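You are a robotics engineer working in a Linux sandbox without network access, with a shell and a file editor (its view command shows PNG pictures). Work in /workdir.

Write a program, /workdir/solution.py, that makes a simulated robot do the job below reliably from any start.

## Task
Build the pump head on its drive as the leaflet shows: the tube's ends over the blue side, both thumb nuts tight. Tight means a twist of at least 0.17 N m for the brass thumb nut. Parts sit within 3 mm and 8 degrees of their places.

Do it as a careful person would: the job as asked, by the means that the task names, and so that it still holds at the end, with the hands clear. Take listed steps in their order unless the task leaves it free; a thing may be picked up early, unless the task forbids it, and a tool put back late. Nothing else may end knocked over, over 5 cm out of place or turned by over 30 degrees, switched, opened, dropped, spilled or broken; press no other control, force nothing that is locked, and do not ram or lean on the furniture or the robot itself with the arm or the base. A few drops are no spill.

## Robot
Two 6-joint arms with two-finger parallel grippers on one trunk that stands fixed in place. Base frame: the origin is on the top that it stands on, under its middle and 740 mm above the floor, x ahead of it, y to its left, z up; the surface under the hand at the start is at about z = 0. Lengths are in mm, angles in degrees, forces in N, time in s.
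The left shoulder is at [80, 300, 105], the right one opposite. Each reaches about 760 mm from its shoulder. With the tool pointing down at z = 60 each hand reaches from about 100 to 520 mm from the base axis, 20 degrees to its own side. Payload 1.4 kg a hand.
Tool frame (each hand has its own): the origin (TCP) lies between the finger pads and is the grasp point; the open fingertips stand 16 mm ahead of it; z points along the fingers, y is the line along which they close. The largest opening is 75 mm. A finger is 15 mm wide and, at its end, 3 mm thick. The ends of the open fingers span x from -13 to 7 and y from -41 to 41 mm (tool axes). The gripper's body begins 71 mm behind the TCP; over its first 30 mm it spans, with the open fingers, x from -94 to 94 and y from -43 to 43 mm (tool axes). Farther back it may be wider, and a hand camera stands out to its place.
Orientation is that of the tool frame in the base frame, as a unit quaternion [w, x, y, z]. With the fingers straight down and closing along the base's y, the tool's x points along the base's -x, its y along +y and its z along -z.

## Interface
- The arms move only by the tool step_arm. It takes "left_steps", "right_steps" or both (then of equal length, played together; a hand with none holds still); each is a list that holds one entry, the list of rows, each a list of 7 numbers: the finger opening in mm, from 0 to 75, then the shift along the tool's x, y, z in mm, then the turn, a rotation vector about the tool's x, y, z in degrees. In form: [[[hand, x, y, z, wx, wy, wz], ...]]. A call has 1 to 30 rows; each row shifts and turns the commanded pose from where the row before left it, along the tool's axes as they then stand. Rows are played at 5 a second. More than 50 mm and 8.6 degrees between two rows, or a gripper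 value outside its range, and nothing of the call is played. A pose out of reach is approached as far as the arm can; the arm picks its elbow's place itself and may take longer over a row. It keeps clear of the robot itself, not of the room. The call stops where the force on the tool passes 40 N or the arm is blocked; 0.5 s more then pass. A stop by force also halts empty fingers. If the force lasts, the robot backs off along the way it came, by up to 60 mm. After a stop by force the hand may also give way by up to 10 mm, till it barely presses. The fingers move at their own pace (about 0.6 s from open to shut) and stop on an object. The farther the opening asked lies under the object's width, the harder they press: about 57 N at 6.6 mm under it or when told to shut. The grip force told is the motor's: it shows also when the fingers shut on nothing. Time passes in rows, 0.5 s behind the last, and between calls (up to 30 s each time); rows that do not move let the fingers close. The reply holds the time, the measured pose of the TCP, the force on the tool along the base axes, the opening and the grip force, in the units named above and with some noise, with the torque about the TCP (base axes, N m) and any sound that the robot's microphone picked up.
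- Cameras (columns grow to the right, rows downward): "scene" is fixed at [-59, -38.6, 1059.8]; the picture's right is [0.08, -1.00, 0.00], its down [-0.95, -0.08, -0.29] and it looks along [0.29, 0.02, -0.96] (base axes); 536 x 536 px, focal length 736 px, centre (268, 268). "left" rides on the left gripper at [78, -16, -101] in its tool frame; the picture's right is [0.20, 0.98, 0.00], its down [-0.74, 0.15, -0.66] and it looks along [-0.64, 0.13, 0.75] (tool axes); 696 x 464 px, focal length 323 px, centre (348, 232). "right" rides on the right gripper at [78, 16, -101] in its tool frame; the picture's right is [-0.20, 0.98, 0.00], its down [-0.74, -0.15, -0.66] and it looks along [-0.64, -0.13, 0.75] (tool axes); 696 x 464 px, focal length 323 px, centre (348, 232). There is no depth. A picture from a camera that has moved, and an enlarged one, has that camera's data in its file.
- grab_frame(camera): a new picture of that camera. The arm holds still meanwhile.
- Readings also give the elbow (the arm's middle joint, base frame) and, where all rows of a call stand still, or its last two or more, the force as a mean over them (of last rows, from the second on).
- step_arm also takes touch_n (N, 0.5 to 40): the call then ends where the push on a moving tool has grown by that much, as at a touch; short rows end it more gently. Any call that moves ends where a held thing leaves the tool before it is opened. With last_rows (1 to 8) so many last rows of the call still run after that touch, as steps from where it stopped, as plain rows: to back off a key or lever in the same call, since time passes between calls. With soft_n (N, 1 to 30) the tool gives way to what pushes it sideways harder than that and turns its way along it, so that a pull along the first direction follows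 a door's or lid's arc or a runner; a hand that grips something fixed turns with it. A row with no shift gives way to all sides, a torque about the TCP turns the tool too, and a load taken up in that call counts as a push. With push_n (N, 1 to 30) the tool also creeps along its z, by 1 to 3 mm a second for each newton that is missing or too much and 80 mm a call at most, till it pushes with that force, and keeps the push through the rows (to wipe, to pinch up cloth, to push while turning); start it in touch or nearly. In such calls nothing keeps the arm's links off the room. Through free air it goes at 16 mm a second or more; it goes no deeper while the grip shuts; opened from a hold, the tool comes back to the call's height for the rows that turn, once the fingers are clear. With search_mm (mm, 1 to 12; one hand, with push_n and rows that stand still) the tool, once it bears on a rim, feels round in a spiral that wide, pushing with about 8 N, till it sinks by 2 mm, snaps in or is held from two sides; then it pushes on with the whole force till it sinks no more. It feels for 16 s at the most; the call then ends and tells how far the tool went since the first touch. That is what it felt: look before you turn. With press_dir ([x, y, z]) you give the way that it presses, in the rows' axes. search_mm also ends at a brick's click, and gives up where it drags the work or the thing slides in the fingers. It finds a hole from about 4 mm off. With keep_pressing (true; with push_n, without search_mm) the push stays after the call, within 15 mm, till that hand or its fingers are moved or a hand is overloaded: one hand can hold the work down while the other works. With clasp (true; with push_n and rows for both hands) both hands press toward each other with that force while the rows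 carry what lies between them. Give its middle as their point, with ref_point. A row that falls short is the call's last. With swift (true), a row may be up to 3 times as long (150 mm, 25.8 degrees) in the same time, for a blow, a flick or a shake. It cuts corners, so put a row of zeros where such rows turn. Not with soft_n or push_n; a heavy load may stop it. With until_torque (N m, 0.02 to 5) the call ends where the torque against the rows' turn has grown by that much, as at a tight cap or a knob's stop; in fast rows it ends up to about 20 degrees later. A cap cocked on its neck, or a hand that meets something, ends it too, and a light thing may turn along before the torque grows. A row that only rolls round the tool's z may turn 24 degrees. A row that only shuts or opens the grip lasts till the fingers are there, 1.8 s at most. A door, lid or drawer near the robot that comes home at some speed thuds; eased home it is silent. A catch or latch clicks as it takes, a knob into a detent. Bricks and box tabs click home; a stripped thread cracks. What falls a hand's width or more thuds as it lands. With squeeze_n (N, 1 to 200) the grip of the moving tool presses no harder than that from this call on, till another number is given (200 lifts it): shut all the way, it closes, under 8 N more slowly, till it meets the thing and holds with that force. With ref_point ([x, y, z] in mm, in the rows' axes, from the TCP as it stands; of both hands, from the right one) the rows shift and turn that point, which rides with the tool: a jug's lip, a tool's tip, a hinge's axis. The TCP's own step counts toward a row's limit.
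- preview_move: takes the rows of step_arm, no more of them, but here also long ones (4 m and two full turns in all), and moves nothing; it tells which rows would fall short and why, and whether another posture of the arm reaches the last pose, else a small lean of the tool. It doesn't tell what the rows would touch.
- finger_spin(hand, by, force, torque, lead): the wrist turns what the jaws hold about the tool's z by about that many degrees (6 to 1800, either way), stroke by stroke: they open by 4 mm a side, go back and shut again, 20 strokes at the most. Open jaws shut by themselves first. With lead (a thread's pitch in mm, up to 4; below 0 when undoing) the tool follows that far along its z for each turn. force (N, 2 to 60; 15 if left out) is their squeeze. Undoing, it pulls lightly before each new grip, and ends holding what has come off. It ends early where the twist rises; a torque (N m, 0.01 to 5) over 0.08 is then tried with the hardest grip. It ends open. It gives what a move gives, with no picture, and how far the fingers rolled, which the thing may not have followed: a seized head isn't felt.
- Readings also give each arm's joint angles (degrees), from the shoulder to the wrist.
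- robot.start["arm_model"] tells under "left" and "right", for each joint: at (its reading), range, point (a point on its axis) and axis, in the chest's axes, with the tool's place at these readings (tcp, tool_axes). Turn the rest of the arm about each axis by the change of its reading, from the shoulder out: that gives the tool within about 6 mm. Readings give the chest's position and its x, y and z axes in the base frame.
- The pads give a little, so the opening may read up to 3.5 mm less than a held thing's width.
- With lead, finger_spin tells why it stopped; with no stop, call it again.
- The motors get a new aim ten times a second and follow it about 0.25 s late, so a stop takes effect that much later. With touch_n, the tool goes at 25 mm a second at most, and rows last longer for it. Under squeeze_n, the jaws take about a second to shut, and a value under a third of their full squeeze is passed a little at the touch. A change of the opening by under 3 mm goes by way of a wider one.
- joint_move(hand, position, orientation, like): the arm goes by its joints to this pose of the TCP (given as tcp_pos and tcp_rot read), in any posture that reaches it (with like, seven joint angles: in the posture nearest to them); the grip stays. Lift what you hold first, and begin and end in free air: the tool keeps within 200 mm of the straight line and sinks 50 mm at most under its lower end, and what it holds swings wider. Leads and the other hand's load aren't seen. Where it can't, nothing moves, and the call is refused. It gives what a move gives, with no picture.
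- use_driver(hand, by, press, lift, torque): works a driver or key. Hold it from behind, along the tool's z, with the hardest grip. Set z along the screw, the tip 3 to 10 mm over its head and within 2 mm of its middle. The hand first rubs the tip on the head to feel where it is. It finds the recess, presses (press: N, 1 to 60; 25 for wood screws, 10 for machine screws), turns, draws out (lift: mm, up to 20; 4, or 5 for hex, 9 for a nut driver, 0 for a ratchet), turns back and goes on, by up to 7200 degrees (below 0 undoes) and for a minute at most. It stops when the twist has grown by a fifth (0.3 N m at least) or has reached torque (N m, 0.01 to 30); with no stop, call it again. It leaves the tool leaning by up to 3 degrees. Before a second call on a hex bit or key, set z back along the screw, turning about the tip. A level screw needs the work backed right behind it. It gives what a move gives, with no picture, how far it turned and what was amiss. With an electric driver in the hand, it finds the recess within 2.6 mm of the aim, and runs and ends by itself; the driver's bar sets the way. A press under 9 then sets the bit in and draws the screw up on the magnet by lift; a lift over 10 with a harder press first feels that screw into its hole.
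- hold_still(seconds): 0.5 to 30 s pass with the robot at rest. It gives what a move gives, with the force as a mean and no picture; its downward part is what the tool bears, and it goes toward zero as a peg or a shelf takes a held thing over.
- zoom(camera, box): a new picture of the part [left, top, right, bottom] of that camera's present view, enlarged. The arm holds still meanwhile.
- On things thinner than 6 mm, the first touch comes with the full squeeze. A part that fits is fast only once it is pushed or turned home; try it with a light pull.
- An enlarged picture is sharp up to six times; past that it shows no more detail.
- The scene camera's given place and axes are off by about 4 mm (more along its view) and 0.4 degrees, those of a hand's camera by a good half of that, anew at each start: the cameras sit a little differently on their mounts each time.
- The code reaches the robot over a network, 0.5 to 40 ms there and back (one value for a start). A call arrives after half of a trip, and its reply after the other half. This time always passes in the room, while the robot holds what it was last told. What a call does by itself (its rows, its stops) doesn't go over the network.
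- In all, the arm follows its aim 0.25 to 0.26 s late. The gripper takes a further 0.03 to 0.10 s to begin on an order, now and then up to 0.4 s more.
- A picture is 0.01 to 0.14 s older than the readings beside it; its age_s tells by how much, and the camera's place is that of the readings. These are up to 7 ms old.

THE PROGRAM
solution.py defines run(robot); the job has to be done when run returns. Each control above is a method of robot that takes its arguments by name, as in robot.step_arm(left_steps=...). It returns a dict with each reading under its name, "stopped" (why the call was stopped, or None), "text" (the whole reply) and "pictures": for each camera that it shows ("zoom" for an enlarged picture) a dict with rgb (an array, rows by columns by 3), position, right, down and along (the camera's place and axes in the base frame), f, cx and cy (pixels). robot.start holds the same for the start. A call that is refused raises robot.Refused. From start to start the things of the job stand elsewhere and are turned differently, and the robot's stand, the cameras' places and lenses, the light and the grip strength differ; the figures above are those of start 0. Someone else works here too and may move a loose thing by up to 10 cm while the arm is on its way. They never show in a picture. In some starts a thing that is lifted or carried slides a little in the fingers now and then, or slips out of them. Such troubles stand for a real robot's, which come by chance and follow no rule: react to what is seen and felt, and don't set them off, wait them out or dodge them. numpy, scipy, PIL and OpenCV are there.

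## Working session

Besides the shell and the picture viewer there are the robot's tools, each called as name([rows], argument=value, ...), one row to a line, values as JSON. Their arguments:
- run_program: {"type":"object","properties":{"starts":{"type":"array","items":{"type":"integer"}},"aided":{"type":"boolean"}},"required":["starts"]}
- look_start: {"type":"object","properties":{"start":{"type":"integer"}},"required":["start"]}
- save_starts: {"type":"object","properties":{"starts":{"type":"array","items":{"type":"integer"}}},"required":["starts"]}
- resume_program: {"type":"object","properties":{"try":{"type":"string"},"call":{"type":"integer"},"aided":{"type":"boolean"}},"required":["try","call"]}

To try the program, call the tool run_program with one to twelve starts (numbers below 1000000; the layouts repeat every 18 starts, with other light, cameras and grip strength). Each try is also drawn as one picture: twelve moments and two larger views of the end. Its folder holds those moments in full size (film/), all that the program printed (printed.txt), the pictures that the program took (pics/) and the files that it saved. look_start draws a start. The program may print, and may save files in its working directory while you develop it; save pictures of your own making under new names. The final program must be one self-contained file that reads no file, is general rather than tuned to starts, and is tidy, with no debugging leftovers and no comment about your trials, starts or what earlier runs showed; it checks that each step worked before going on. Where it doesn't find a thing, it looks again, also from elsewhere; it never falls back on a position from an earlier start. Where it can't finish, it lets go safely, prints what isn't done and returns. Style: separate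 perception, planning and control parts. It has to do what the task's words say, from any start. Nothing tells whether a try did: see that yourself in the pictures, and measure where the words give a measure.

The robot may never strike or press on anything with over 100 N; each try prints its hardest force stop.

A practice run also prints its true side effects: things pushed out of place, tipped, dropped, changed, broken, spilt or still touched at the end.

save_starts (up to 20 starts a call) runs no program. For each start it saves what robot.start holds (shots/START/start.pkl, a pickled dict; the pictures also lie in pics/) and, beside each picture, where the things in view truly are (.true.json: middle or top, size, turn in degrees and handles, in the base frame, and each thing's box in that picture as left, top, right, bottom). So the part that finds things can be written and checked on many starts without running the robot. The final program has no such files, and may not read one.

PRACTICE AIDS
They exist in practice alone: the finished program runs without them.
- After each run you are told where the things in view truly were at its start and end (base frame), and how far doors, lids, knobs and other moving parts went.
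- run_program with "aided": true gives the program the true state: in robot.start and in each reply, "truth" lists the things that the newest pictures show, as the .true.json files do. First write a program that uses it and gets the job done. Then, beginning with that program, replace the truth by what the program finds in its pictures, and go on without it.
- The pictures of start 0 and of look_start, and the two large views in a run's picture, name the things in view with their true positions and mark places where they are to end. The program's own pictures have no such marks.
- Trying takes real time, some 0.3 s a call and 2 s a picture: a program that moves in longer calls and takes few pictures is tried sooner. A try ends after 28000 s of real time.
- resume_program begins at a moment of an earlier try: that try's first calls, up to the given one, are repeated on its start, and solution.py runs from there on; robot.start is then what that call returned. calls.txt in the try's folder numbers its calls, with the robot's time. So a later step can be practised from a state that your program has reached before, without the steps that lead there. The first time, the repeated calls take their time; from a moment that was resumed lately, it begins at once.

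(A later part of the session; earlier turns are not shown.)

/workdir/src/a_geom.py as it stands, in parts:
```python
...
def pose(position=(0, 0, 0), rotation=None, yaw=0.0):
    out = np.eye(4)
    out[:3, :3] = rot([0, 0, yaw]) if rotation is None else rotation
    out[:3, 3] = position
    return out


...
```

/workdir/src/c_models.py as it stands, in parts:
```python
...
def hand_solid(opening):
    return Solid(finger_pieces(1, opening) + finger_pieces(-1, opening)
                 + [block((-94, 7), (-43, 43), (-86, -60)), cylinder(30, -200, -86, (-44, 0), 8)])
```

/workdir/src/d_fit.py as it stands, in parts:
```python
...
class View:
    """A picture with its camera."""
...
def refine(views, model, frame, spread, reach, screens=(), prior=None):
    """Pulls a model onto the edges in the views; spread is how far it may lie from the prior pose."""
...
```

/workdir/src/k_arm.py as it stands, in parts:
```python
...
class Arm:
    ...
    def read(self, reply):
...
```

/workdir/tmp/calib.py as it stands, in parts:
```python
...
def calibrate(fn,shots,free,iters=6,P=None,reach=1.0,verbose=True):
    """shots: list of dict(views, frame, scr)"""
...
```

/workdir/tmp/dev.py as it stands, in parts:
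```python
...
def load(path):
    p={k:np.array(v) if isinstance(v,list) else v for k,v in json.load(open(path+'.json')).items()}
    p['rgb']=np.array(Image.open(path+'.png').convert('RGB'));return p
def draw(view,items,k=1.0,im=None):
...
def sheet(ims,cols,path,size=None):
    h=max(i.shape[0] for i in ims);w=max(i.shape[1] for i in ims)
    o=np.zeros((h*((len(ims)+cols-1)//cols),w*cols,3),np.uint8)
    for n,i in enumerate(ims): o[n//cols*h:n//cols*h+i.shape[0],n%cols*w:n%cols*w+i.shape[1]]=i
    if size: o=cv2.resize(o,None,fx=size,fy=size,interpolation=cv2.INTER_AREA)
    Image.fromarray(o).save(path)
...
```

```bash
cd /workdir; cat src/g_space.py src/k_arm.py exp/common.py exp/e3.py; cat tmp/dev.py tmp/calib.py
```

```text
# ---------------------------------------------------------------- planning: free space and paths

MAST = Solid([cylinder(52, 0, 40), cylinder(46, 40, 95),
              np.vstack([around(24, 80), around(30, 650, (-170, 0))])])
ARM_BASES = Solid([cylinder(50, 0, 165, (65, y)) for y in (-300, 300)])


@functools.lru_cache(maxsize=None)
def hand_cloud(opening, side):
    """Points on the hand in tool axes, closer together toward the fingertips."""
    fingers = [finger_pieces(s, opening) for s in (1, -1)]
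    return np.vstack([Solid([f[0] for f in fingers]).cloud(4.0), Solid([f[1] for f in fingers]).cloud(8.0),
                      Solid(hand_solid(opening).pieces[2:4] + hand_solid(opening).pieces[6:]
                            + [block((66, 94), (-16 * side - 14, -16 * side + 14), (-118, -86))]).cloud(16.0)])


class Space:
    """What one arm must keep clear of: the table, the robot, and the solids given with their poses."""

    def __init__(self, kinematics, obstacles):
        self.kinematics = kinematics
        self.obstacles = [(solid, inv(frame)) for solid, frame in obstacles]
        self.robot = [(MAST, np.eye(4)), (ARM_BASES, np.eye(4))]

    @staticmethod
    def gap(points, solids):
        gaps = [solid.distance(apply(back, points)).min(-1) for solid, back in solids]
        return np.min(gaps, 0) if gaps else np.full(points.shape[:-2], 40.0)

    def wrist_cloud(self, frames):
        """The wrist motor, which stands out from the hand in the plane of the arm."""
        wrist = frames[:, :3, :3] @ self.kinematics.wrist + frames[:, :3, 3]
        across = unit(np.cross(UP, wrist - [*self.kinematics.base, 0]))
        out = unit(np.cross(frames[:, :3, 2], across))
        axes = np.stack([out, across, np.cross(out, across)], 1)
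        return wrist[:, None] + block((30, 65, 100), (-32, 0, 32), (-32, 32)) @ axes

    def clearance(self, frames, opening, load=None, table=True):
        """For each tool pose, the least distance of the hand (and the load's points) from anything."""
        frames = np.reshape(frames, (-1, 4, 4))
        cloud = hand_cloud(round(opening), self.kinematics.side)
        cloud = cloud if load is None else np.vstack([cloud, load])
        points = cloud @ frames[:, :3, :3].transpose(0, 2, 1) + frames[:, None, :3, 3]
        points = np.concatenate([points, self.wrist_cloud(frames)], 1)
        gap = self.gap(points, self.obstacles + self.robot)
        return np.minimum(gap, points[..., 2].min(1)) if table else gap

    def route(self, start, goal, opening, load=None, wanted=25.0):
        """Joint angles along a way from start to goal, over cruising postures where the straight way is too tight."""
        def cruise(joints, lift):
            return np.array([joints[0], lift, 82 - lift * 0.75, 80, 90, joints[5]])

        def raised(joints, by):
            return np.minimum(joints + [0, -by * 0.3, -by * 0.7, by * 0.4, 0, 0], np.maximum(joints, self.top))

        ends = self.clearance([self.kinematics.forward(q) for q in (start, goal)], opening, load)
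        options = [[]] + [[raised(start, by), raised(goal, by)] for by in (10, 20)]
        for lift in (0, -25):
            a, b = cruise(start, lift), cruise(goal, lift)
            options += [[a], [b], [a, b], [raised(start, 12), a, b, raised(goal, 12)]]
        best = None
        for stops in options:
            path = self.joined([start, *stops, goal])
            frames = np.array([self.kinematics.forward(q) for q in path])
            run = np.concatenate([[0], np.cumsum(np.linalg.norm(np.diff(frames[:, :3, 3], axis=0), axis=1))])
            needed = np.minimum(wanted, np.minimum(ends[0] + 0.3 * run, ends[1] + 0.3 * (run[-1] - run)) - 3)
            lack = (needed - self.clearance(frames, opening, load)).max()
            if best is None or lack < best[0]:
                best = lack, [start, *stops, goal]
            if lack <= 0:
                break
        return best

    @property
    def top(self):
        return self.kinematics.limits[:, 1] - 3

    @staticmethod
    def joined(stops, step=3.0):
        legs = [np.linspace(a, b, int(np.abs(b - a).max() / step) + 2)[1:] for a, b in zip(stops, stops[1:])]
        return np.vstack([stops[0], *legs])


# ---------------------------------------------------------------- control: one arm

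class Arm:
    """Moves one arm by absolute poses, and makes up for the friction in its joints."""

    FRICTION = np.array([0.25, 0.7, 0.7, 0.35, 0.35, 0.3])

    def __init__(self, robot, hand):
        self.robot, self.hand = robot, hand
        self.kinematics = Kinematics(robot.start["arm_model"][hand], np.array(robot.start["chest position"]))
        self.opening = 75.0
        self.read(robot.start)
        self.aim = self.at
        self.lag, self.way = np.zeros(6), np.zeros(6)

    def read(self, reply):
        w, *xyz = reply[self.hand + "_tcp_rot"]
        self.at = pose(reply[self.hand + "_tcp_pos"], Rotation.from_quat([*xyz, w]).as_matrix())
        self.width = reply[self.hand + "_grip_width"]
        self.reply = reply
        if reply["stopped"]:
            self.aim = self.at
        return reply

    @property
    def joints(self):
        return self.kinematics.inverse(self.at)

    def play(self, frames, **options):
        """Plays one row for each pose; gives why the arm stopped early, or None."""
        for first in range(0, len(frames), 30):
            rows = []
            for frame in frames[first:first + 30]:
                step = inv(self.aim) @ frame
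                rows.append([float(v) for v in (self.opening, *step[:3, 3], *rotvec(step))])
                self.aim = frame
            if self.read(self.robot.step_arm(**{self.hand + "_steps": [rows]}, **options))["stopped"]:
                return self.reply["stopped"]
        return None

    def rows_through(self, stops, shift=40.0, turn=8.0):
        """Poses along straight lines in joint space, at most so far apart."""
        frames = []
        for a, b in zip(stops, stops[1:]):
            probe = [self.kinematics.forward(q) for q in np.linspace(a, b, 13)]
            steps = [inv(p) @ q for p, q in zip(probe, probe[1:])]
            count = math.ceil(12 * max(max(np.linalg.norm(s[:3, 3]) / shift, np.linalg.norm(rotvec(s)) / turn)
                                       for s in steps) + 1e-6)
            frames += [self.kinematics.forward(q) for q in np.linspace(a, b, count + 1)[1:]]
        return frames

    def jump(self, joints):
        """Goes by the joints to a posture, which also makes the commanded pose known again."""
        frame = self.kinematics.forward(joints)
        x, y, z, w = Rotation.from_matrix(frame[:3, :3]).as_quat().tolist()
        self.aim = frame
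        self.read(self.robot.joint_move(hand=self.hand, position=frame[:3, 3].tolist(), orientation=[w, x, y, z],
                                        like=np.insert(joints, 2, 0).tolist()))

    def grip(self, opening, **options):
        self.opening = opening
        return self.play([self.aim] * 2, **options)

    def follow(self, stops):
        frames = self.rows_through([self.kinematics.inverse(self.aim), *stops[1:]])
        self.way = np.zeros(6)
        return self.play(frames + frames[-1:])

    def settle(self, goal, tolerance=0.4, tries=3):
        """Comes down onto a pose, always from the same side in every joint, till the reading agrees with it."""
        target = self.kinematics.inverse(goal)
        sinking = np.linalg.solve(self.kinematics.jacobian(target), [0, 0, -1, 0, 0, 0])
        way = np.where(np.abs(sinking) > 0.01, np.sign(sinking), np.where(self.way == 0, [1, -1, 1, -1, 1, 1], self.way))
        self.lag = np.where(way == self.way, self.lag, way * self.FRICTION)
        self.way = way
        for _ in range(tries):
            aim = target + self.lag
            before = aim - sinking * 7 - way * (2 * self.FRICTION + 0.3)
            before = np.clip(before, *(self.kinematics.limits + [0.5, -0.5]).T)
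            frames = self.rows_through([self.kinematics.inverse(self.aim), before], 20.0, 5.0)
            frames += [self.kinematics.forward(before + (aim - before) * share) for share in (0, 0.45, 0.8, 1, 1)]
            if self.play(frames):
                return False
            self.lag = aim - self.joints
            if np.linalg.norm(self.at[:3, 3] - goal[:3, 3]) < tolerance:
                break
        return True
import pickle
np.set_printoptions(precision=2,suppress=True,linewidth=200)
def quat(R):
    q=Rotation.from_matrix(R).as_quat();return [float(q[3]),*map(float,q[:3])]
def proj(p,X):
    d=np.asarray(X,float)-p['position'];z=d@p['along']
    return np.stack([p['cx']+p['f']*(d@p['right'])/z,p['cy']+p['f']*(d@p['down'])/z],-1)
def tcp(r,h):
    q=r[h+'_tcp_rot'];return pose(r[h+'_tcp_pos'],Rotation.from_quat([*q[1:],q[0]]).as_matrix())
MODELS={'spare pump drive':DRIVE,'pump rotor':ROTOR,'pump roller':ROLLER,'roller keeper disc':DISC,'tube track':TRACK,'pump head cover':COVER,'brass thumb nut':NUT,'pump leaflet':LEAFLET}
def true_things(truth):
    out=[]
    for t in truth:
        m=MODELS.get(t['name'])
        if m is None: continue
        T=pose(np.array(t['centre'])-[0,0,t['size'][2]/2],yaw=t['yaw'])
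        if m is TRACK: T=T@pose([0,7,0])
        out.append((m,T,t['tilt']))
    return out
def zoom_on(robot,h,view,pts,pad=6):
    u=view.project(pts);lo=u.min(0)-pad;hi=u.max(0)+pad;c=(lo+hi)/2
    w=min(max((hi-lo)[0],(hi-lo)[1]*1.5,116),696);half=np.array([w/2,w/3])
    c=np.clip(c,half,view.size-half)
    return robot.zoom(camera=h,box=[float(x) for x in np.clip([*(c-half),*(c+half)],0,[696,464,696,464])])['pictures']['zoom']
def run(robot):
    rng=np.random.default_rng(1)
    things=true_things(robot.start['truth'])
    arms={h:Arm(robot,h) for h in HANDS};log=[]
    park={h:np.array([-50,-20,100,80,90,0.]) for h in HANDS}
    for h in HANDS: arms[h].jump(park[h])
    sp={h:Space(arms[h].kinematics,[(m.solid,T) for m,T,_ in things]) for h in HANDS}
    for h in HANDS:
        a=arms[h];K=a.kinematics
        for m,T,tilt in things:
            if m is LEAFLET: continue
            r={g:np.linalg.norm(T[:2,3]-arms[g].kinematics.base) for g in HANDS}
            if min(r,key=r.get)!=h: continue
            n=0
            for _ in range(300):
                G=pose(T[:3,3]+[0,0,m.height+rng.uniform(33,50)],tool_down(rng.uniform(-180,180),rng.uniform(0,12)))
                G=G@pose([rng.uniform(0,15),0,0])
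                q=K.inverse(G)
                if K.margin(q)<5 or sp[h].clearance(G,75)[0]<16: continue
                lack,stops=sp[h].route(a.joints,q,75)
                if lack>0: continue
                if a.follow(stops): print('STOP',a.reply['stopped'])
                p=robot.grab_frame(camera=h)['pictures'][h];v=View(p);scr=[(hand_solid(75),a.at,2.0)]
                ray=unit(T[:3,3]-v.eye)
                c=sweep(v,m,[shifted(T@pose(yaw=y),ray*d) for y in (-4,0,4) for d in (-12,-6,0,6,12)],22,scr)
                f=max([refine([v],m,F,[10,10,10,8,8,10],4,scr) for s,F in c],key=lambda f:f.score)
                z=[zoom_on(robot,h,v,apply(f.frame,np.vstack(m.solid.pieces)))] if m is not DRIVE else [robot.zoom(camera=h,box=b)['pictures']['zoom'] for b in ([100,0,348,165],[348,0,596,165],[100,165,348,330],[348,165,596,330])]
                log.append(dict(name=m.name,hand=h,at=a.at,full=p,zooms=z,true=T,tilt=tilt,fit=f.frame))
                print(m.name,h,round(f.score,2),f.frame[:3,3]-T[:3,3],round(tilt_of(f.frame),1),a.joints)
                n+=1
                if m is DRIVE and n==1:
                    F=f.frame
                    for k in range(10):
                        G2=shifted(G,rng.uniform(-1.5,1.5,3))
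                        a.settle(G2,tries=1)
                        v=View(robot.grab_frame(camera=h)['pictures'][h]);F=refine([v],m,F,[10,10,10,8,8,10],2,[(hand_solid(75),a.at,2.0)]).frame
                        print('   settle',a.at[:3,3]-G2[:3,3],a.lag,'seen',apply(inv(F),a.at[:3,3])-apply(inv(f.frame),a.at[:3,3]),rotvec(inv(f.frame)@F))
                if n>=(5 if m is DRIVE else 1 if m is ROLLER else 2): break
        a.follow(sp[h].route(a.joints,park[h],75)[1])
    pickle.dump(log,open('log.pkl','wb'))
import glob,json,time,sys
for f in sorted(glob.glob('/workdir/src/*.py')): exec(compile(open(f).read(),f,'exec'))
exec(open('/workdir/exp/common.py').read())
from PIL import Image
def load(path):
    p={k:np.array(v) if isinstance(v,list) else v for k,v in json.load(open(path+'.json')).items()}
    p['rgb']=np.array(Image.open(path+'.png').convert('RGB'));return p
def draw(view,items,k=1.0,im=None):
    if im is None: im=cv2.resize(np.clip(view.rgb,0,255).astype(np.uint8),None,fx=k,fy=k,interpolation=cv2.INTER_CUBIC)
    for model,frame,*scr in items:
        s=Samples(view,model,frame,scr[0] if scr else ())
        if not len(s.points): continue
        off,clear=find_edges(view,s,3.0)
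        nz=max(0.12*view.scale(frame[:3,3]),0.8)*1.5
        for p,o,c in zip(s.pixels,off,clear):
            col=(0,255,0) if c>0.5 and abs(o)<nz else (255,0,255)
            cv2.circle(im,(int((p[0]*k-.5)*16),int((p[1]*k-.5)*16)),14,col,-1,cv2.LINE_AA,4)
    return im
def sheet(ims,cols,path,size=None):
    h=max(i.shape[0] for i in ims);w=max(i.shape[1] for i in ims)
    o=np.zeros((h*((len(ims)+cols-1)//cols),w*cols,3),np.uint8)
    for n,i in enumerate(ims): o[n//cols*h:n//cols*h+i.shape[0],n%cols*w:n%cols*w+i.shape[1]]=i
    if size: o=cv2.resize(o,None,fx=size,fy=size,interpolation=cv2.INTER_AREA)
    Image.fromarray(o).save(path)
def desc(T): return f"{np.round(T[:3,3],2)} yaw {yaw_of(T):.1f} tilt {tilt_of(T):.2f}"
exec(open('/workdir/tmp/dev.py').read())
import inspect
def calibrate(fn,shots,free,iters=6,P=None,reach=1.0,verbose=True):
    """shots: list of dict(views, frame, scr)"""
    P=dict({k:v.default for k,v in inspect.signature(fn).parameters.items()},**(P or {}))
    for it in range(iters):
        m=fn(**P);ms=[fn(**{**P,k:P[k]+1e-3}) for k in free];pivot=UP*m.height*.6
        H=np.eye(len(free))*1.0;g=np.zeros(len(free));res={};sc=[]
        for s in shots:
            f=refine(s['views'],m,s['frame'],[10,10,10,8,8,10],reach if it<3 else .5,s['scr']);s['frame']=f.frame;sc.append(f.score);s['score']=f.score
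            A=[];B=[];r=[];w=[]
            for v in s['views']:
                S=Samples(v,m,f.frame,s['scr'])
                if not len(S.points): continue
                k=v.scale(f.frame[:3,3]);span=max((reach*.7 if it<3 else .35)*k,2)
                o,c=find_edges(v,S,span);eye=apply(inv(f.frame),v.eye)
                cols=[]
                for m2 in ms:
                    pts=np.vstack([e.seen_from(eye)[0] for e in m2.edges])
                    if len(pts)!=sum(len(e.seen_from(eye)[0]) for e in m.edges): cols.append(np.zeros(len(o)));continue
                    d=((v.project(apply(f.frame,pts[S.index]))-S.pixels)*S.normals).sum(1)/1e-3
                    cols.append(np.where(np.abs(d)<200,d,0))
                A.append(slopes(v,f.frame,S,pivot));B.append(np.array(cols).T);r.append(o);w.append(S.weights*c/(1+(o/(span/2))**2)**2)
                for gi,oo,cc in zip(S.group,o,c): res.setdefault(gi,[]).append((oo/k,cc))
            A,B,r,w=map(np.concatenate,(A,B,r,w))
            N=A.T@(A*w[:,None])+np.eye(6)*1e-2;C=A.T@(B*w[:,None])
            H+=B.T@(B*w[:,None])-C.T@np.linalg.solve(N,C);g+=B.T@(w*r)-C.T@np.linalg.solve(N,A.T@(w*r))
        d=np.linalg.solve(H,g)
        for k,x in zip(free,d): P[k]+=np.clip(x*1.3,-.6,.6)
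    print(fn.__name__,' '.join(f'{k}={P[k]:.2f}±{e:.2f}' for k,e in zip(free,np.sqrt(np.diag(np.linalg.inv(H))))),'scores',np.round(sc,2))
    if verbose: print('   per edge',' '.join(f"{gi}:{np.median([a for a,c in v if c>.5] or [0]):.2f}/{np.mean([c for a,c in v]):.1f}" for gi,v in sorted(res.items())))
    return fn(**P)
```

```bash
cd /workdir; cat tmp/t.py; cat tmp/tab.py; python3 tmp/tab.py
```

```text
exec(open('tmp/calib.py').read())
L=pickle.load(open('runs/010_start6/log.pkl','rb'))+pickle.load(open('runs/010_start13/log.pkl','rb'))
def shots(n,m):
    out=[]
    for l in L:
        if l['name']!=n: continue
        s=dict(views=[View(z) for z in l['zooms']],frame=l['fit'],scr=[(hand_solid(75),l['at'],2.5)])
        if n=='track' and np.linalg.norm(l['fit'][:3,3]-l['true'][:3,3])>20: continue
        fs=[refine(s['views'],m,s['frame']@pose(yaw=y),[10,10,10,8,8,10],1.5,s['scr']) for y in ((0,4.5,9,13.5) if n=='nut' else (0,))]
        s['frame']=max(fs,key=lambda f:f.score).frame
        out.append(s)
    return out
ims=[]
for n,fn,free in [('rotor',rotor_model,'h lr pin top tri pr tip'),('roller',roller_model,'hr lr bore bz mouth'),('disc',disc_model,'hr lr bore bz mouth pr'),('track',track_model,'outer inner low boss bore end'),('cover',cover_model,'y t knob hr lr bore sp'),('nut',nut_model,'root low bore foot crest'),('drive',drive_model,'round_ y sx s0 s1 sz stud sp top flat shaft sh')]:
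    S=shots(n,fn());m=calibrate(fn,S,free.split())
    s=S[1];ims.append(draw(s['views'][0],[(m,s['frame'],s['scr'])]))
    if n=='drive': ims.append(draw(s['views'][1],[(m,s['frame'],s['scr'])]))
sheet(ims,2,'tmp/a.png',0.85)
import json,pickle,numpy as np
for s in range(18):
    seen={}
    for c in ['scene','left','right']:
        for t in json.load(open(f'shots/{s}/pics/000_{c}.true.json'))['things']:
            seen[(t['name'],tuple(t['centre']))]=t
    d=pickle.load(open(f'shots/{s}/start.pkl','rb'))
    print('== start',s,'cam',d['pictures']['scene']['position'],d['pictures']['scene']['f'],'L',d['left_tcp_pos'],'R',d['right_tcp_pos'],d['chest position'])
    out=[]
    for (n,c),t in sorted(seen.items()):
        if 'cloth' in n: continue
        out.append(f"{n.replace('pump ','').replace('brass thumb ','').replace('roller keeper ','')} {[int(x) for x in c]} y{t.get('yaw'):.0f}"+(f" T{t.get('tilt')}" if t.get('tilt') else ''))
    print('; '.join(out))
== start 0 cam [ -59.   -38.6 1059.8] 736.3 L [398.1, 295.9, 112.0] R [397.0, -295.3, 119.2] [-0.1, 0.1, 105.0]
nut [402, -63, 8] y148; nut [464, -249, 8] y-98; head cover [341, -248, 28] y-99; housing board [269, -237, 8] y-99; leaflet [558, 44, 133] y-95; roller [102, 37, 8] y-170; roller [413, 85, 8] y-126; roller [416, 263, 8] y169; rotor [189, 279, 19] y-38 T8; disc [322, 226, 18] y-109; rotor parts board [290, 274, 8] y-89; spare drive [244, 62, 53] y-18; tube track [201, -152, 23] y-135
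== start 1 cam [-118.5 -199.1 1043.9] 620.7 L [398.2, 295.3, 118.7] R [396.3, -295.6, 118.8] [0.0, 0.1, 104.9]
nut [113, -203, 8] y-135; nut [219, -436, 8] y-140; head cover [397, -327, 25] y-127 T9; housing board [289, -273, 8] y-89; leaflet [555, -16, 133] y-94; roller [142, -82, 8] y-27; roller [147, 35, 8] y170; roller [404, -49, 8] y-108; rotor [148, 262, 16] y6; disc [320, 153, 18] y-119; rotor parts board [296, 206, 8] y-99; spare drive [261, -36, 53] y-77; tube track [228, -274, 23] y-89
== start 2 cam [ -14.6  128.1 1075. ] 655.0 L [397.2, 295.5, 119.0] R [397.1, -295.2, 124.7] [0.1, 0.2, 104.9]
nut [325, -282, 8] y-90; nut [339, -223, 14] y31; head cover [282, -1, 15] y2 T5; housing board [290, -129, 8] y-83; leaflet [574, 135, 133] y-87; roller [173, 191, 8] y171; roller [396, 269, 8] y172; roller [414, 316, 8] y89; rotor [171, 398, 16] y-36; disc [317, 319, 18] y-110; rotor parts board [285, 367, 8] y-90; spare drive [343, 147, 53] y155; tube track [-11, -119, 17] y-71
== start 3 cam [   1.6   -6.3 1068.7] 572.4 L [396.2, 295.7, 112.3] R [397.1, -295.8, 118.9] [-0.0, 0.2, 105.0]
nut [312, -261, 14] y-132; nut [429, -296, 14] y-108; head cover [437, 16, 12] y-96; housing board [343, -204, 8] y-86; leaflet [616, 97, 133] y-94; roller [142, 210, 8] y-1; roller [193, 141, 8] y-20; roller [469, 138, 8] y-70; rotor [238, 332, 20] y0 T11; disc [360, 253, 18] y-108; rotor parts board [327, 300, 8] y-88; spare drive [310, 82, 53] y-86; tube track [140, 30, 17] y51
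== start 4 cam [  32.1  203.7 1074. ] 435.2 L [396.8, 295.1, 112.1] R [396.9, -295.7, 119.2] [-0.0, -0.1, 104.9]
nut [178, -314, 8] y163; nut [347, -93, 8] y137; folded teal scrub top [169, 636, 29] y-89; head cover [394, -472, 18] y-8; housing board [349, -394, 8] y-81; leaflet [627, -115, 133] y-88; roller [64, 50, 8] y-20; roller [336, -172, 8] y120; roller [470, 181, 8] y-59; rotor [202, 65, 16] y100; disc [342, 58, 18] y-112; rotor parts board [312, 107, 8] y-92; spare drive [183, -136, 53] y-155; tube track [84, -534, 17] y17
== start 5 cam [  63.6   58.7 1094.9] 564.0 L [397.2, 295.0, 117.1] R [394.7, -295.2, 123.7] [0.1, -0.0, 105.1]
nut [112, -183, 8] y-102; nut [287, -348, 8] y-60; head cover [443, -250, 20] y-93 T7; housing board [345, -166, 8] y-80; leaflet [623, 81, 133] y-89; roller [140, 159, 8] y-64; roller [198, 21, 8] y18; rotor [195, 257, 16] y126; disc [370, 262, 18] y-107; rotor parts board [336, 309, 8] y-87; spare drive [299, 66, 53] y99; tube track [284, -177, 23] y-80
== start 6 cam [ -24.9    2.4 1086.9] 641.6 L [396.8, 295.1, 113.1] R [397.6, -294.9, 119.8] [-0.1, 0.1, 104.9]
nut [333, 172, 8] y130; nut [364, 70, 8] y-145; head cover [211, -355, 12] y-159; housing board [323, -196, 8] y-93; leaflet [619, 97, 133] y-89; roller [205, 213, 8] y141; roller [443, 99, 8] y34; roller [450, 250, 8] y-178; rotor [474, 327, 16] y-71; disc [351, 281, 18] y-117; rotor parts board [325, 332, 8] y-97; spare drive [169, 106, 53] y-172; tube track [299, -230, 23] y175
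== start 7 cam [-66.5 903.6 547.9] 574.1 L [396.8, 295.3, 113.3] R [398.9, -295.4, 119.3] [-0.1, 0.1, 105.0]
nut [138, -109, 8] y-19; nut [442, 1, 14] y86; head cover [476, -129, 21] y-14 T9; housing board [336, -65, 8] y-104; leaflet [624, 166, 133] y-92; roller [154, 374, 8] y-63; roller [174, 451, 8] y144; roller [460, 205, 8] y6; rotor [180, 198, 16] y-174; disc [367, 369, 18] y-110; rotor parts board [335, 417, 8] y-90; spare drive [333, 182, 53] y-123; tube track [285, -217, 17] y-125
== start 8 cam [-223.3  295.   924.9] 577.5 L [397.2, 294.9, 114.2] R [394.9, -296.3, 120.8] [0.0, 0.1, 105.0]
nut [139, -232, 8] y151; nut [380, -10, 8] y-128; head cover [427, -354, 24] y23 T11; housing board [299, -350, 8] y-84; leaflet [564, -59, 133] y-88; roller [117, 159, 8] y130; roller [321, -11, 8] y-122; roller [433, 150, 8] y107; rotor [191, 138, 19] y22 T8; disc [323, 121, 18] y-114; rotor parts board [295, 171, 8] y-94; spare drive [292, -133, 53] y-172; tube track [181, -519, 17] y152
== start 9 cam [-271.4 1013.3  405.1] 727.6 L [397.1, 295.2, 113.0] R [396.4, -295.5, 119.7] [0.1, -0.1, 105.2]
nut [362, -22, 8] y173; head cover [442, -353, 23] y17 T9; housing board [343, -293, 8] y-87; leaflet [615, -21, 133] y-87; roller [368, 32, 8] y-135; roller [446, -61, 8] y-110; roller [457, 63, 8] y101; rotor [202, 285, 19] y94 T7; disc [346, 161, 18] y-107; rotor parts board [311, 207, 8] y-87; spare drive [231, -32, 53] y179; tube track [213, -467, 17] y-45
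== start 10 cam [-168.1 -231.2 1371.6] 736.3 L [398.3, 294.7, 112.6] R [396.9, -295.5, 119.3] [0.0, 0.0, 105.0]
nut [233, 2, 8] y0; nut [308, -141, 14] y167; head cover [190, -395, 12] y178; housing board [335, -233, 8] y-90; leaflet [622, 26, 133] y-91; roller [73, 85, 8] y-42; roller [262, 98, 8] y-161; roller [362, -69, 8] y-8; rotor [325, 339, 27] y-143 T14; disc [352, 226, 18] y-109; rotor parts board [319, 273, 8] y-89; spare drive [439, 74, 53] y-91; tube track [120, -87, 17] y83
== start 11 cam [-217.1 1063.6  465.1] 736.3 L [395.8, 295.7, 113.6] R [397.8, -295.7, 119.5] [0.0, 0.1, 105.0]
nut [335, -397, 14] y-11; nut [429, -117, 8] y72; head cover [208, -413, 17] y147 T8; housing board [332, -302, 8] y-87; leaflet [619, -15, 133] y-92; roller [282, 278, 14] y69; roller [353, 66, 8] y-173; roller [457, 73, 8] y-7; rotor [414, 304, 20] y-95 T12; disc [380, 157, 18] y-116; rotor parts board [353, 208, 8] y-96; spare drive [217, -3, 53] y174; tube track [258, -199, 21] y-45 T4
== start 12 cam [-111.2   37.5 1026.9] 580.4 L [397.7, 295.4, 114.9] R [396.8, -294.9, 126.3] [0.0, -0.2, 105.0]
nut [204, -352, 8] y54; nut [264, 158, 8] y-67; head cover [182, 45, 12] y104; housing board [319, -191, 8] y-94; leaflet [624, 97, 133] y-91; roller [135, 207, 8] y-8; roller [180, 147, 8] y-111; roller [406, 184, 8] y101; rotor [314, 424, 20] y96 T10; disc [367, 269, 18] y-110; rotor parts board [335, 317, 8] y-90; spare drive [391, 39, 53] y23; tube track [194, -212, 22] y177 T5
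== start 13 cam [ -95.3  363.5 1351.1] 736.3 L [396.5, 295.2, 112.3] R [398.4, -295.0, 118.8] [0.1, 0.2, 105.0]
nut [126, 145, 8] y36; nut [459, 70, 8] y-130; head cover [400, -107, 28] y162; housing board [318, -76, 8] y-94; leaflet [620, 195, 133] y-93; roller [209, 358, 8] y151; roller [379, 278, 8] y92; roller [451, 265, 8] y172; rotor [178, 220, 16] y-60; disc [367, 369, 18] y-110; rotor parts board [335, 417, 8] y-90; spare drive [325, 136, 53] y-161; tube track [177, -60, 21] y-115 T7
== start 14 cam [-216.8  445.5  896.1] 637.3 L [396.3, 296.0, 112.4] R [396.9, -295.6, 119.0] [-0.0, 0.1, 105.0]
nut [97, -519, 8] y28; nut [475, -198, 8] y-46; head cover [443, -429, 28] y-36; housing board [337, -404, 8] y-90; leaflet [613, -93, 133] y-89; roller [86, 164, 8] y-68; roller [164, -148, 8] y-13; roller [414, 145, 9] y-91 T90; rotor [459, 5, 16] y-54; disc [348, 62, 18] y-110; rotor parts board [317, 110, 8] y-90; spare drive [318, -134, 53] y-154; tube track [276, -404, 23] y-90
== start 15 cam [  53.8 -324.4 1062.9] 585.7 L [393.1, 296.7, 109.1] R [398.0, -295.7, 126.6] [0.0, -0.0, 105.0]
nut [367, 21, 8] y-155; nut [394, -62, 8] y8; head cover [390, -381, 20] y-95 T8; housing board [328, -291, 8] y-88; leaflet [609, -19, 133] y-86; roller [209, 111, 8] y108; roller [373, 303, 14] y-121; roller [376, 359, 8] y101; rotor [442, 77, 16] y171; disc [367, 169, 18] y-110; rotor parts board [335, 217, 8] y-90; spare drive [202, -26, 53] y149; tube track [267, -294, 23] y-88
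== start 16 cam [-184.9 -252.1 1107.4] 584.0 L [398.0, 295.3, 113.5] R [397.7, -295.2, 119.5] [-0.1, 0.2, 105.0]
nut [200, -81, 8] y-13; nut [345, -407, 14] y108; head cover [452, -474, 21] y130 T8; housing board [315, -402, 8] y-92; leaflet [628, -109, 133] y-92; roller [117, -101, 8] y-140; roller [158, 56, 8] y-106; roller [501, 176, 8] y72; rotor [471, 15, 16] y-65; disc [367, 69, 18] y-110; rotor parts board [335, 117, 8] y-90; spare drive [347, -172, 53] y24; tube track [198, -492, 21] y132 T5
== start 17 cam [-210.1  378.5  972. ] 659.1 L [398.2, 295.3, 105.5] R [397.8, -295.3, 118.8] [-0.0, 0.1, 105.0]
nut [352, -336, 14] y-172; nut [368, -193, 8] y122; head cover [91, -460, 12] y-111; housing board [291, -429, 8] y-87; leaflet [582, -160, 133] y-91; roller [47, -83, 8] y-137; roller [80, -139, 8] y-37; roller [148, -110, 8] y-133; rotor [289, 154, 22] y-19; disc [317, 19, 18] y-110; rotor parts board [285, 67, 8] y-90; spare drive [233, -216, 53] y166; tube track [369, -451, 23] y136
```

View /workdir/start0/pics/000_scene.png

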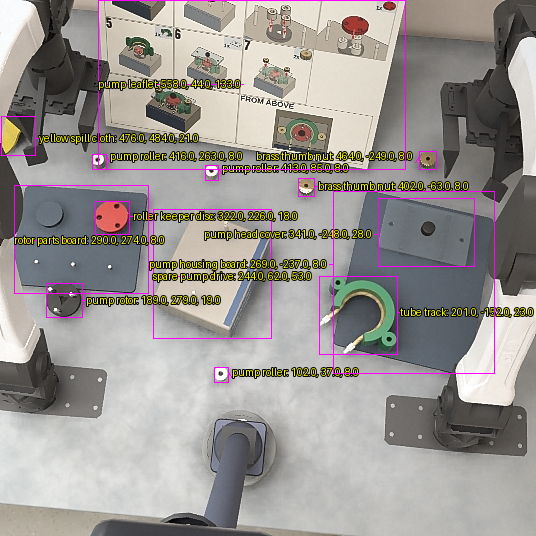

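View /workdir/tmp/a.png

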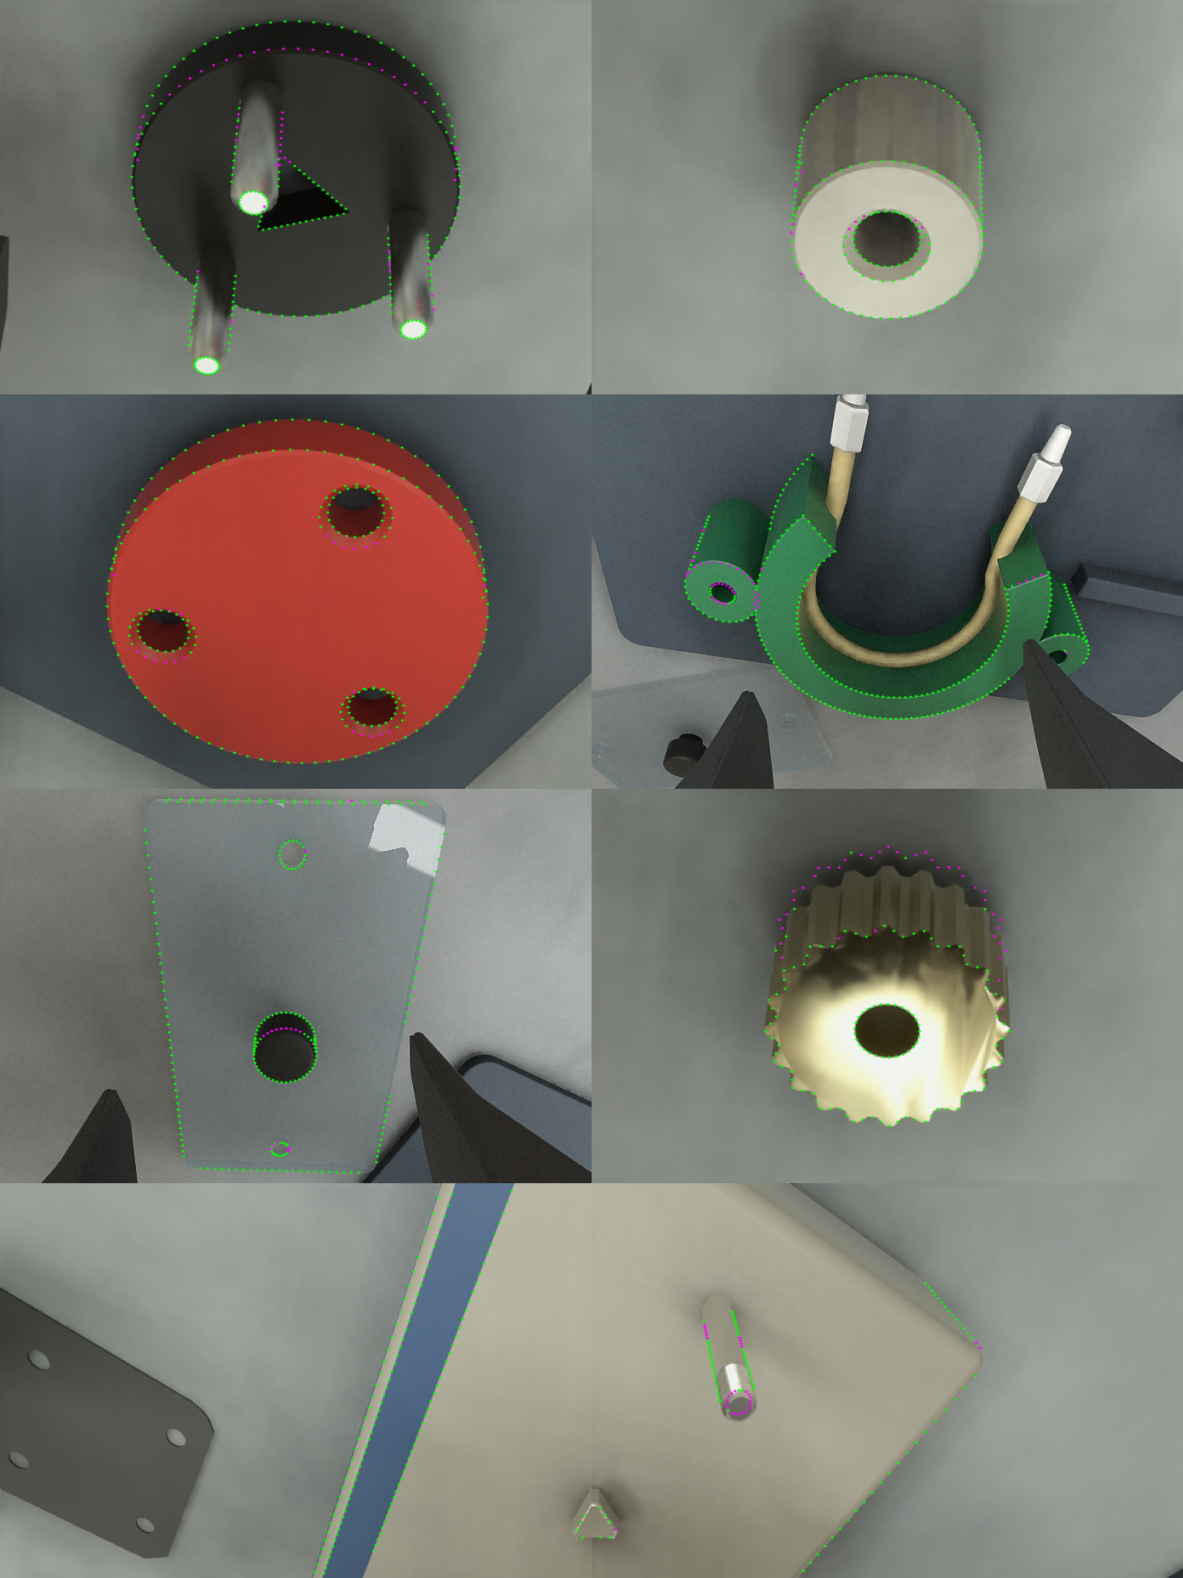

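```bash
cd /workdir; cat > tmp/t.py <<'EOF'
exec(open('tmp/calib.py').read())
L=pickle.load(open('runs/010_start6/log.pkl','rb'))+pickle.load(open('runs/010_start13/log.pkl','rb'))
def shots(n,m):
    out=[]
    for l in L:
        if l['name']!=n: continue
        s=dict(views=[View(z) for z in l['zooms']],frame=l['fit'],scr=[(hand_solid(75),l['at'],2.5)])
        if n=='track' and np.linalg.norm(l['fit'][:3,3]-l['true'][:3,3])>20: continue
        fs=[refine(s['views'],m,s['frame']@pose(yaw=y),[10,10,10,8,8,10],1.5,s['scr']) for y in ((0,4.5,9,13.5) if n=='nut' else (0,))]
        s['frame']=max(fs,key=lambda f:f.score).frame
        out.append(s)
    return out
ims=[]
for n,fn,free,P in [('nut',nut_model,'root low bore foot crest',dict(low=3.0)),('drive',drive_model,'round_ y sx s0 s1 stud top flat shaft sh',dict(round_=5.0,sz=60.1,s0=-57.3,s1=-47.3)),('drive',drive_model,'x y round_ sx s0 s1 stud top flat shaft sh',dict(round_=4.0,sz=60.1,s0=-57.3,s1=-47.3))]:
    S=shots(n,fn(**P));m=calibrate(fn,S,free.split(),P=P,iters=9)
    if len(ims)<3:
      s=S[1];ims.append(draw(s['views'][0],[(m,s['frame'],s['scr'])]))
      if n=='drive':
        for s in S[2:9:2]:
          for k in (0,1):
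            ims.append(draw(s['views'][k],[(m,s['frame'],s['scr'])]))
sheet(ims[:8],2,'tmp/a.png',1)
EOF
time python3 tmp/t.py
```

```text
nut_model root=11.40±0.01 low=4.03±0.03 bore=3.33±0.01 foot=6.56±0.78 crest=2.32±0.63 scores [0.96 0.93 0.95 0.95 0.93 0.95 0.91 0.92]
   per edge 0:-0.00/1.0 1:0.01/0.8 2:0.00/1.0
drive_model round_=4.63±0.09 y=59.88±0.03 sx=69.96±0.05 s0=-57.19±0.02 s1=-47.14±0.02 stud=2.99±0.01 top=106.13±0.10 flat=2.05±0.03 shaft=6.85±0.10 sh=67.44±0.13 scores [0.91 0.88 0.9  0.85 0.84 0.83 0.95 0.9  0.95 0.89]
   per edge 0:-0.01/1.0 1:0.06/0.8 2:-0.00/1.0 3:0.01/1.0 4:-0.02/1.0 5:0.04/0.8 6:-0.01/1.0 7:-0.01/1.0 8:0.00/1.0 9:-0.23/0.9 10:-0.01/1.0 11:0.04/0.9 12:-0.02/0.9 13:-0.00/0.5 14:0.00/0.8 15:0.01/0.7 16:-0.01/1.0 17:0.04/1.0 18:0.04/1.0
drive_model x=74.86±0.03 y=59.74±0.02 round_=4.00±1.00 sx=69.95±0.05 s0=-57.12±0.02 s1=-47.06±0.02 stud=2.98±0.01 top=105.78±0.10 flat=2.05±0.03 shaft=6.90±0.10 sh=67.53±0.12 scores [0.92 0.88 0.92 0.85 0.92 0.89 0.96 0.92 0.85 0.93]
   per edge 0:-0.00/1.0 1:-0.04/0.9 2:-0.00/1.0 3:0.19/1.0 4:-0.03/1.0 5:0.01/1.0 6:0.00/1.0 7:0.07/1.0 8:0.01/1.0 9:-0.01/0.9 10:-0.00/1.0 11:0.01/0.9 12:-0.03/0.9 13:-0.01/0.6 14:0.01/0.8 15:0.02/0.7 16:0.00/1.0 17:-0.03/1.0 18:0.04/1.0
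real	0m20.471s
user	0m19.994s
sys	0m0.672s
```

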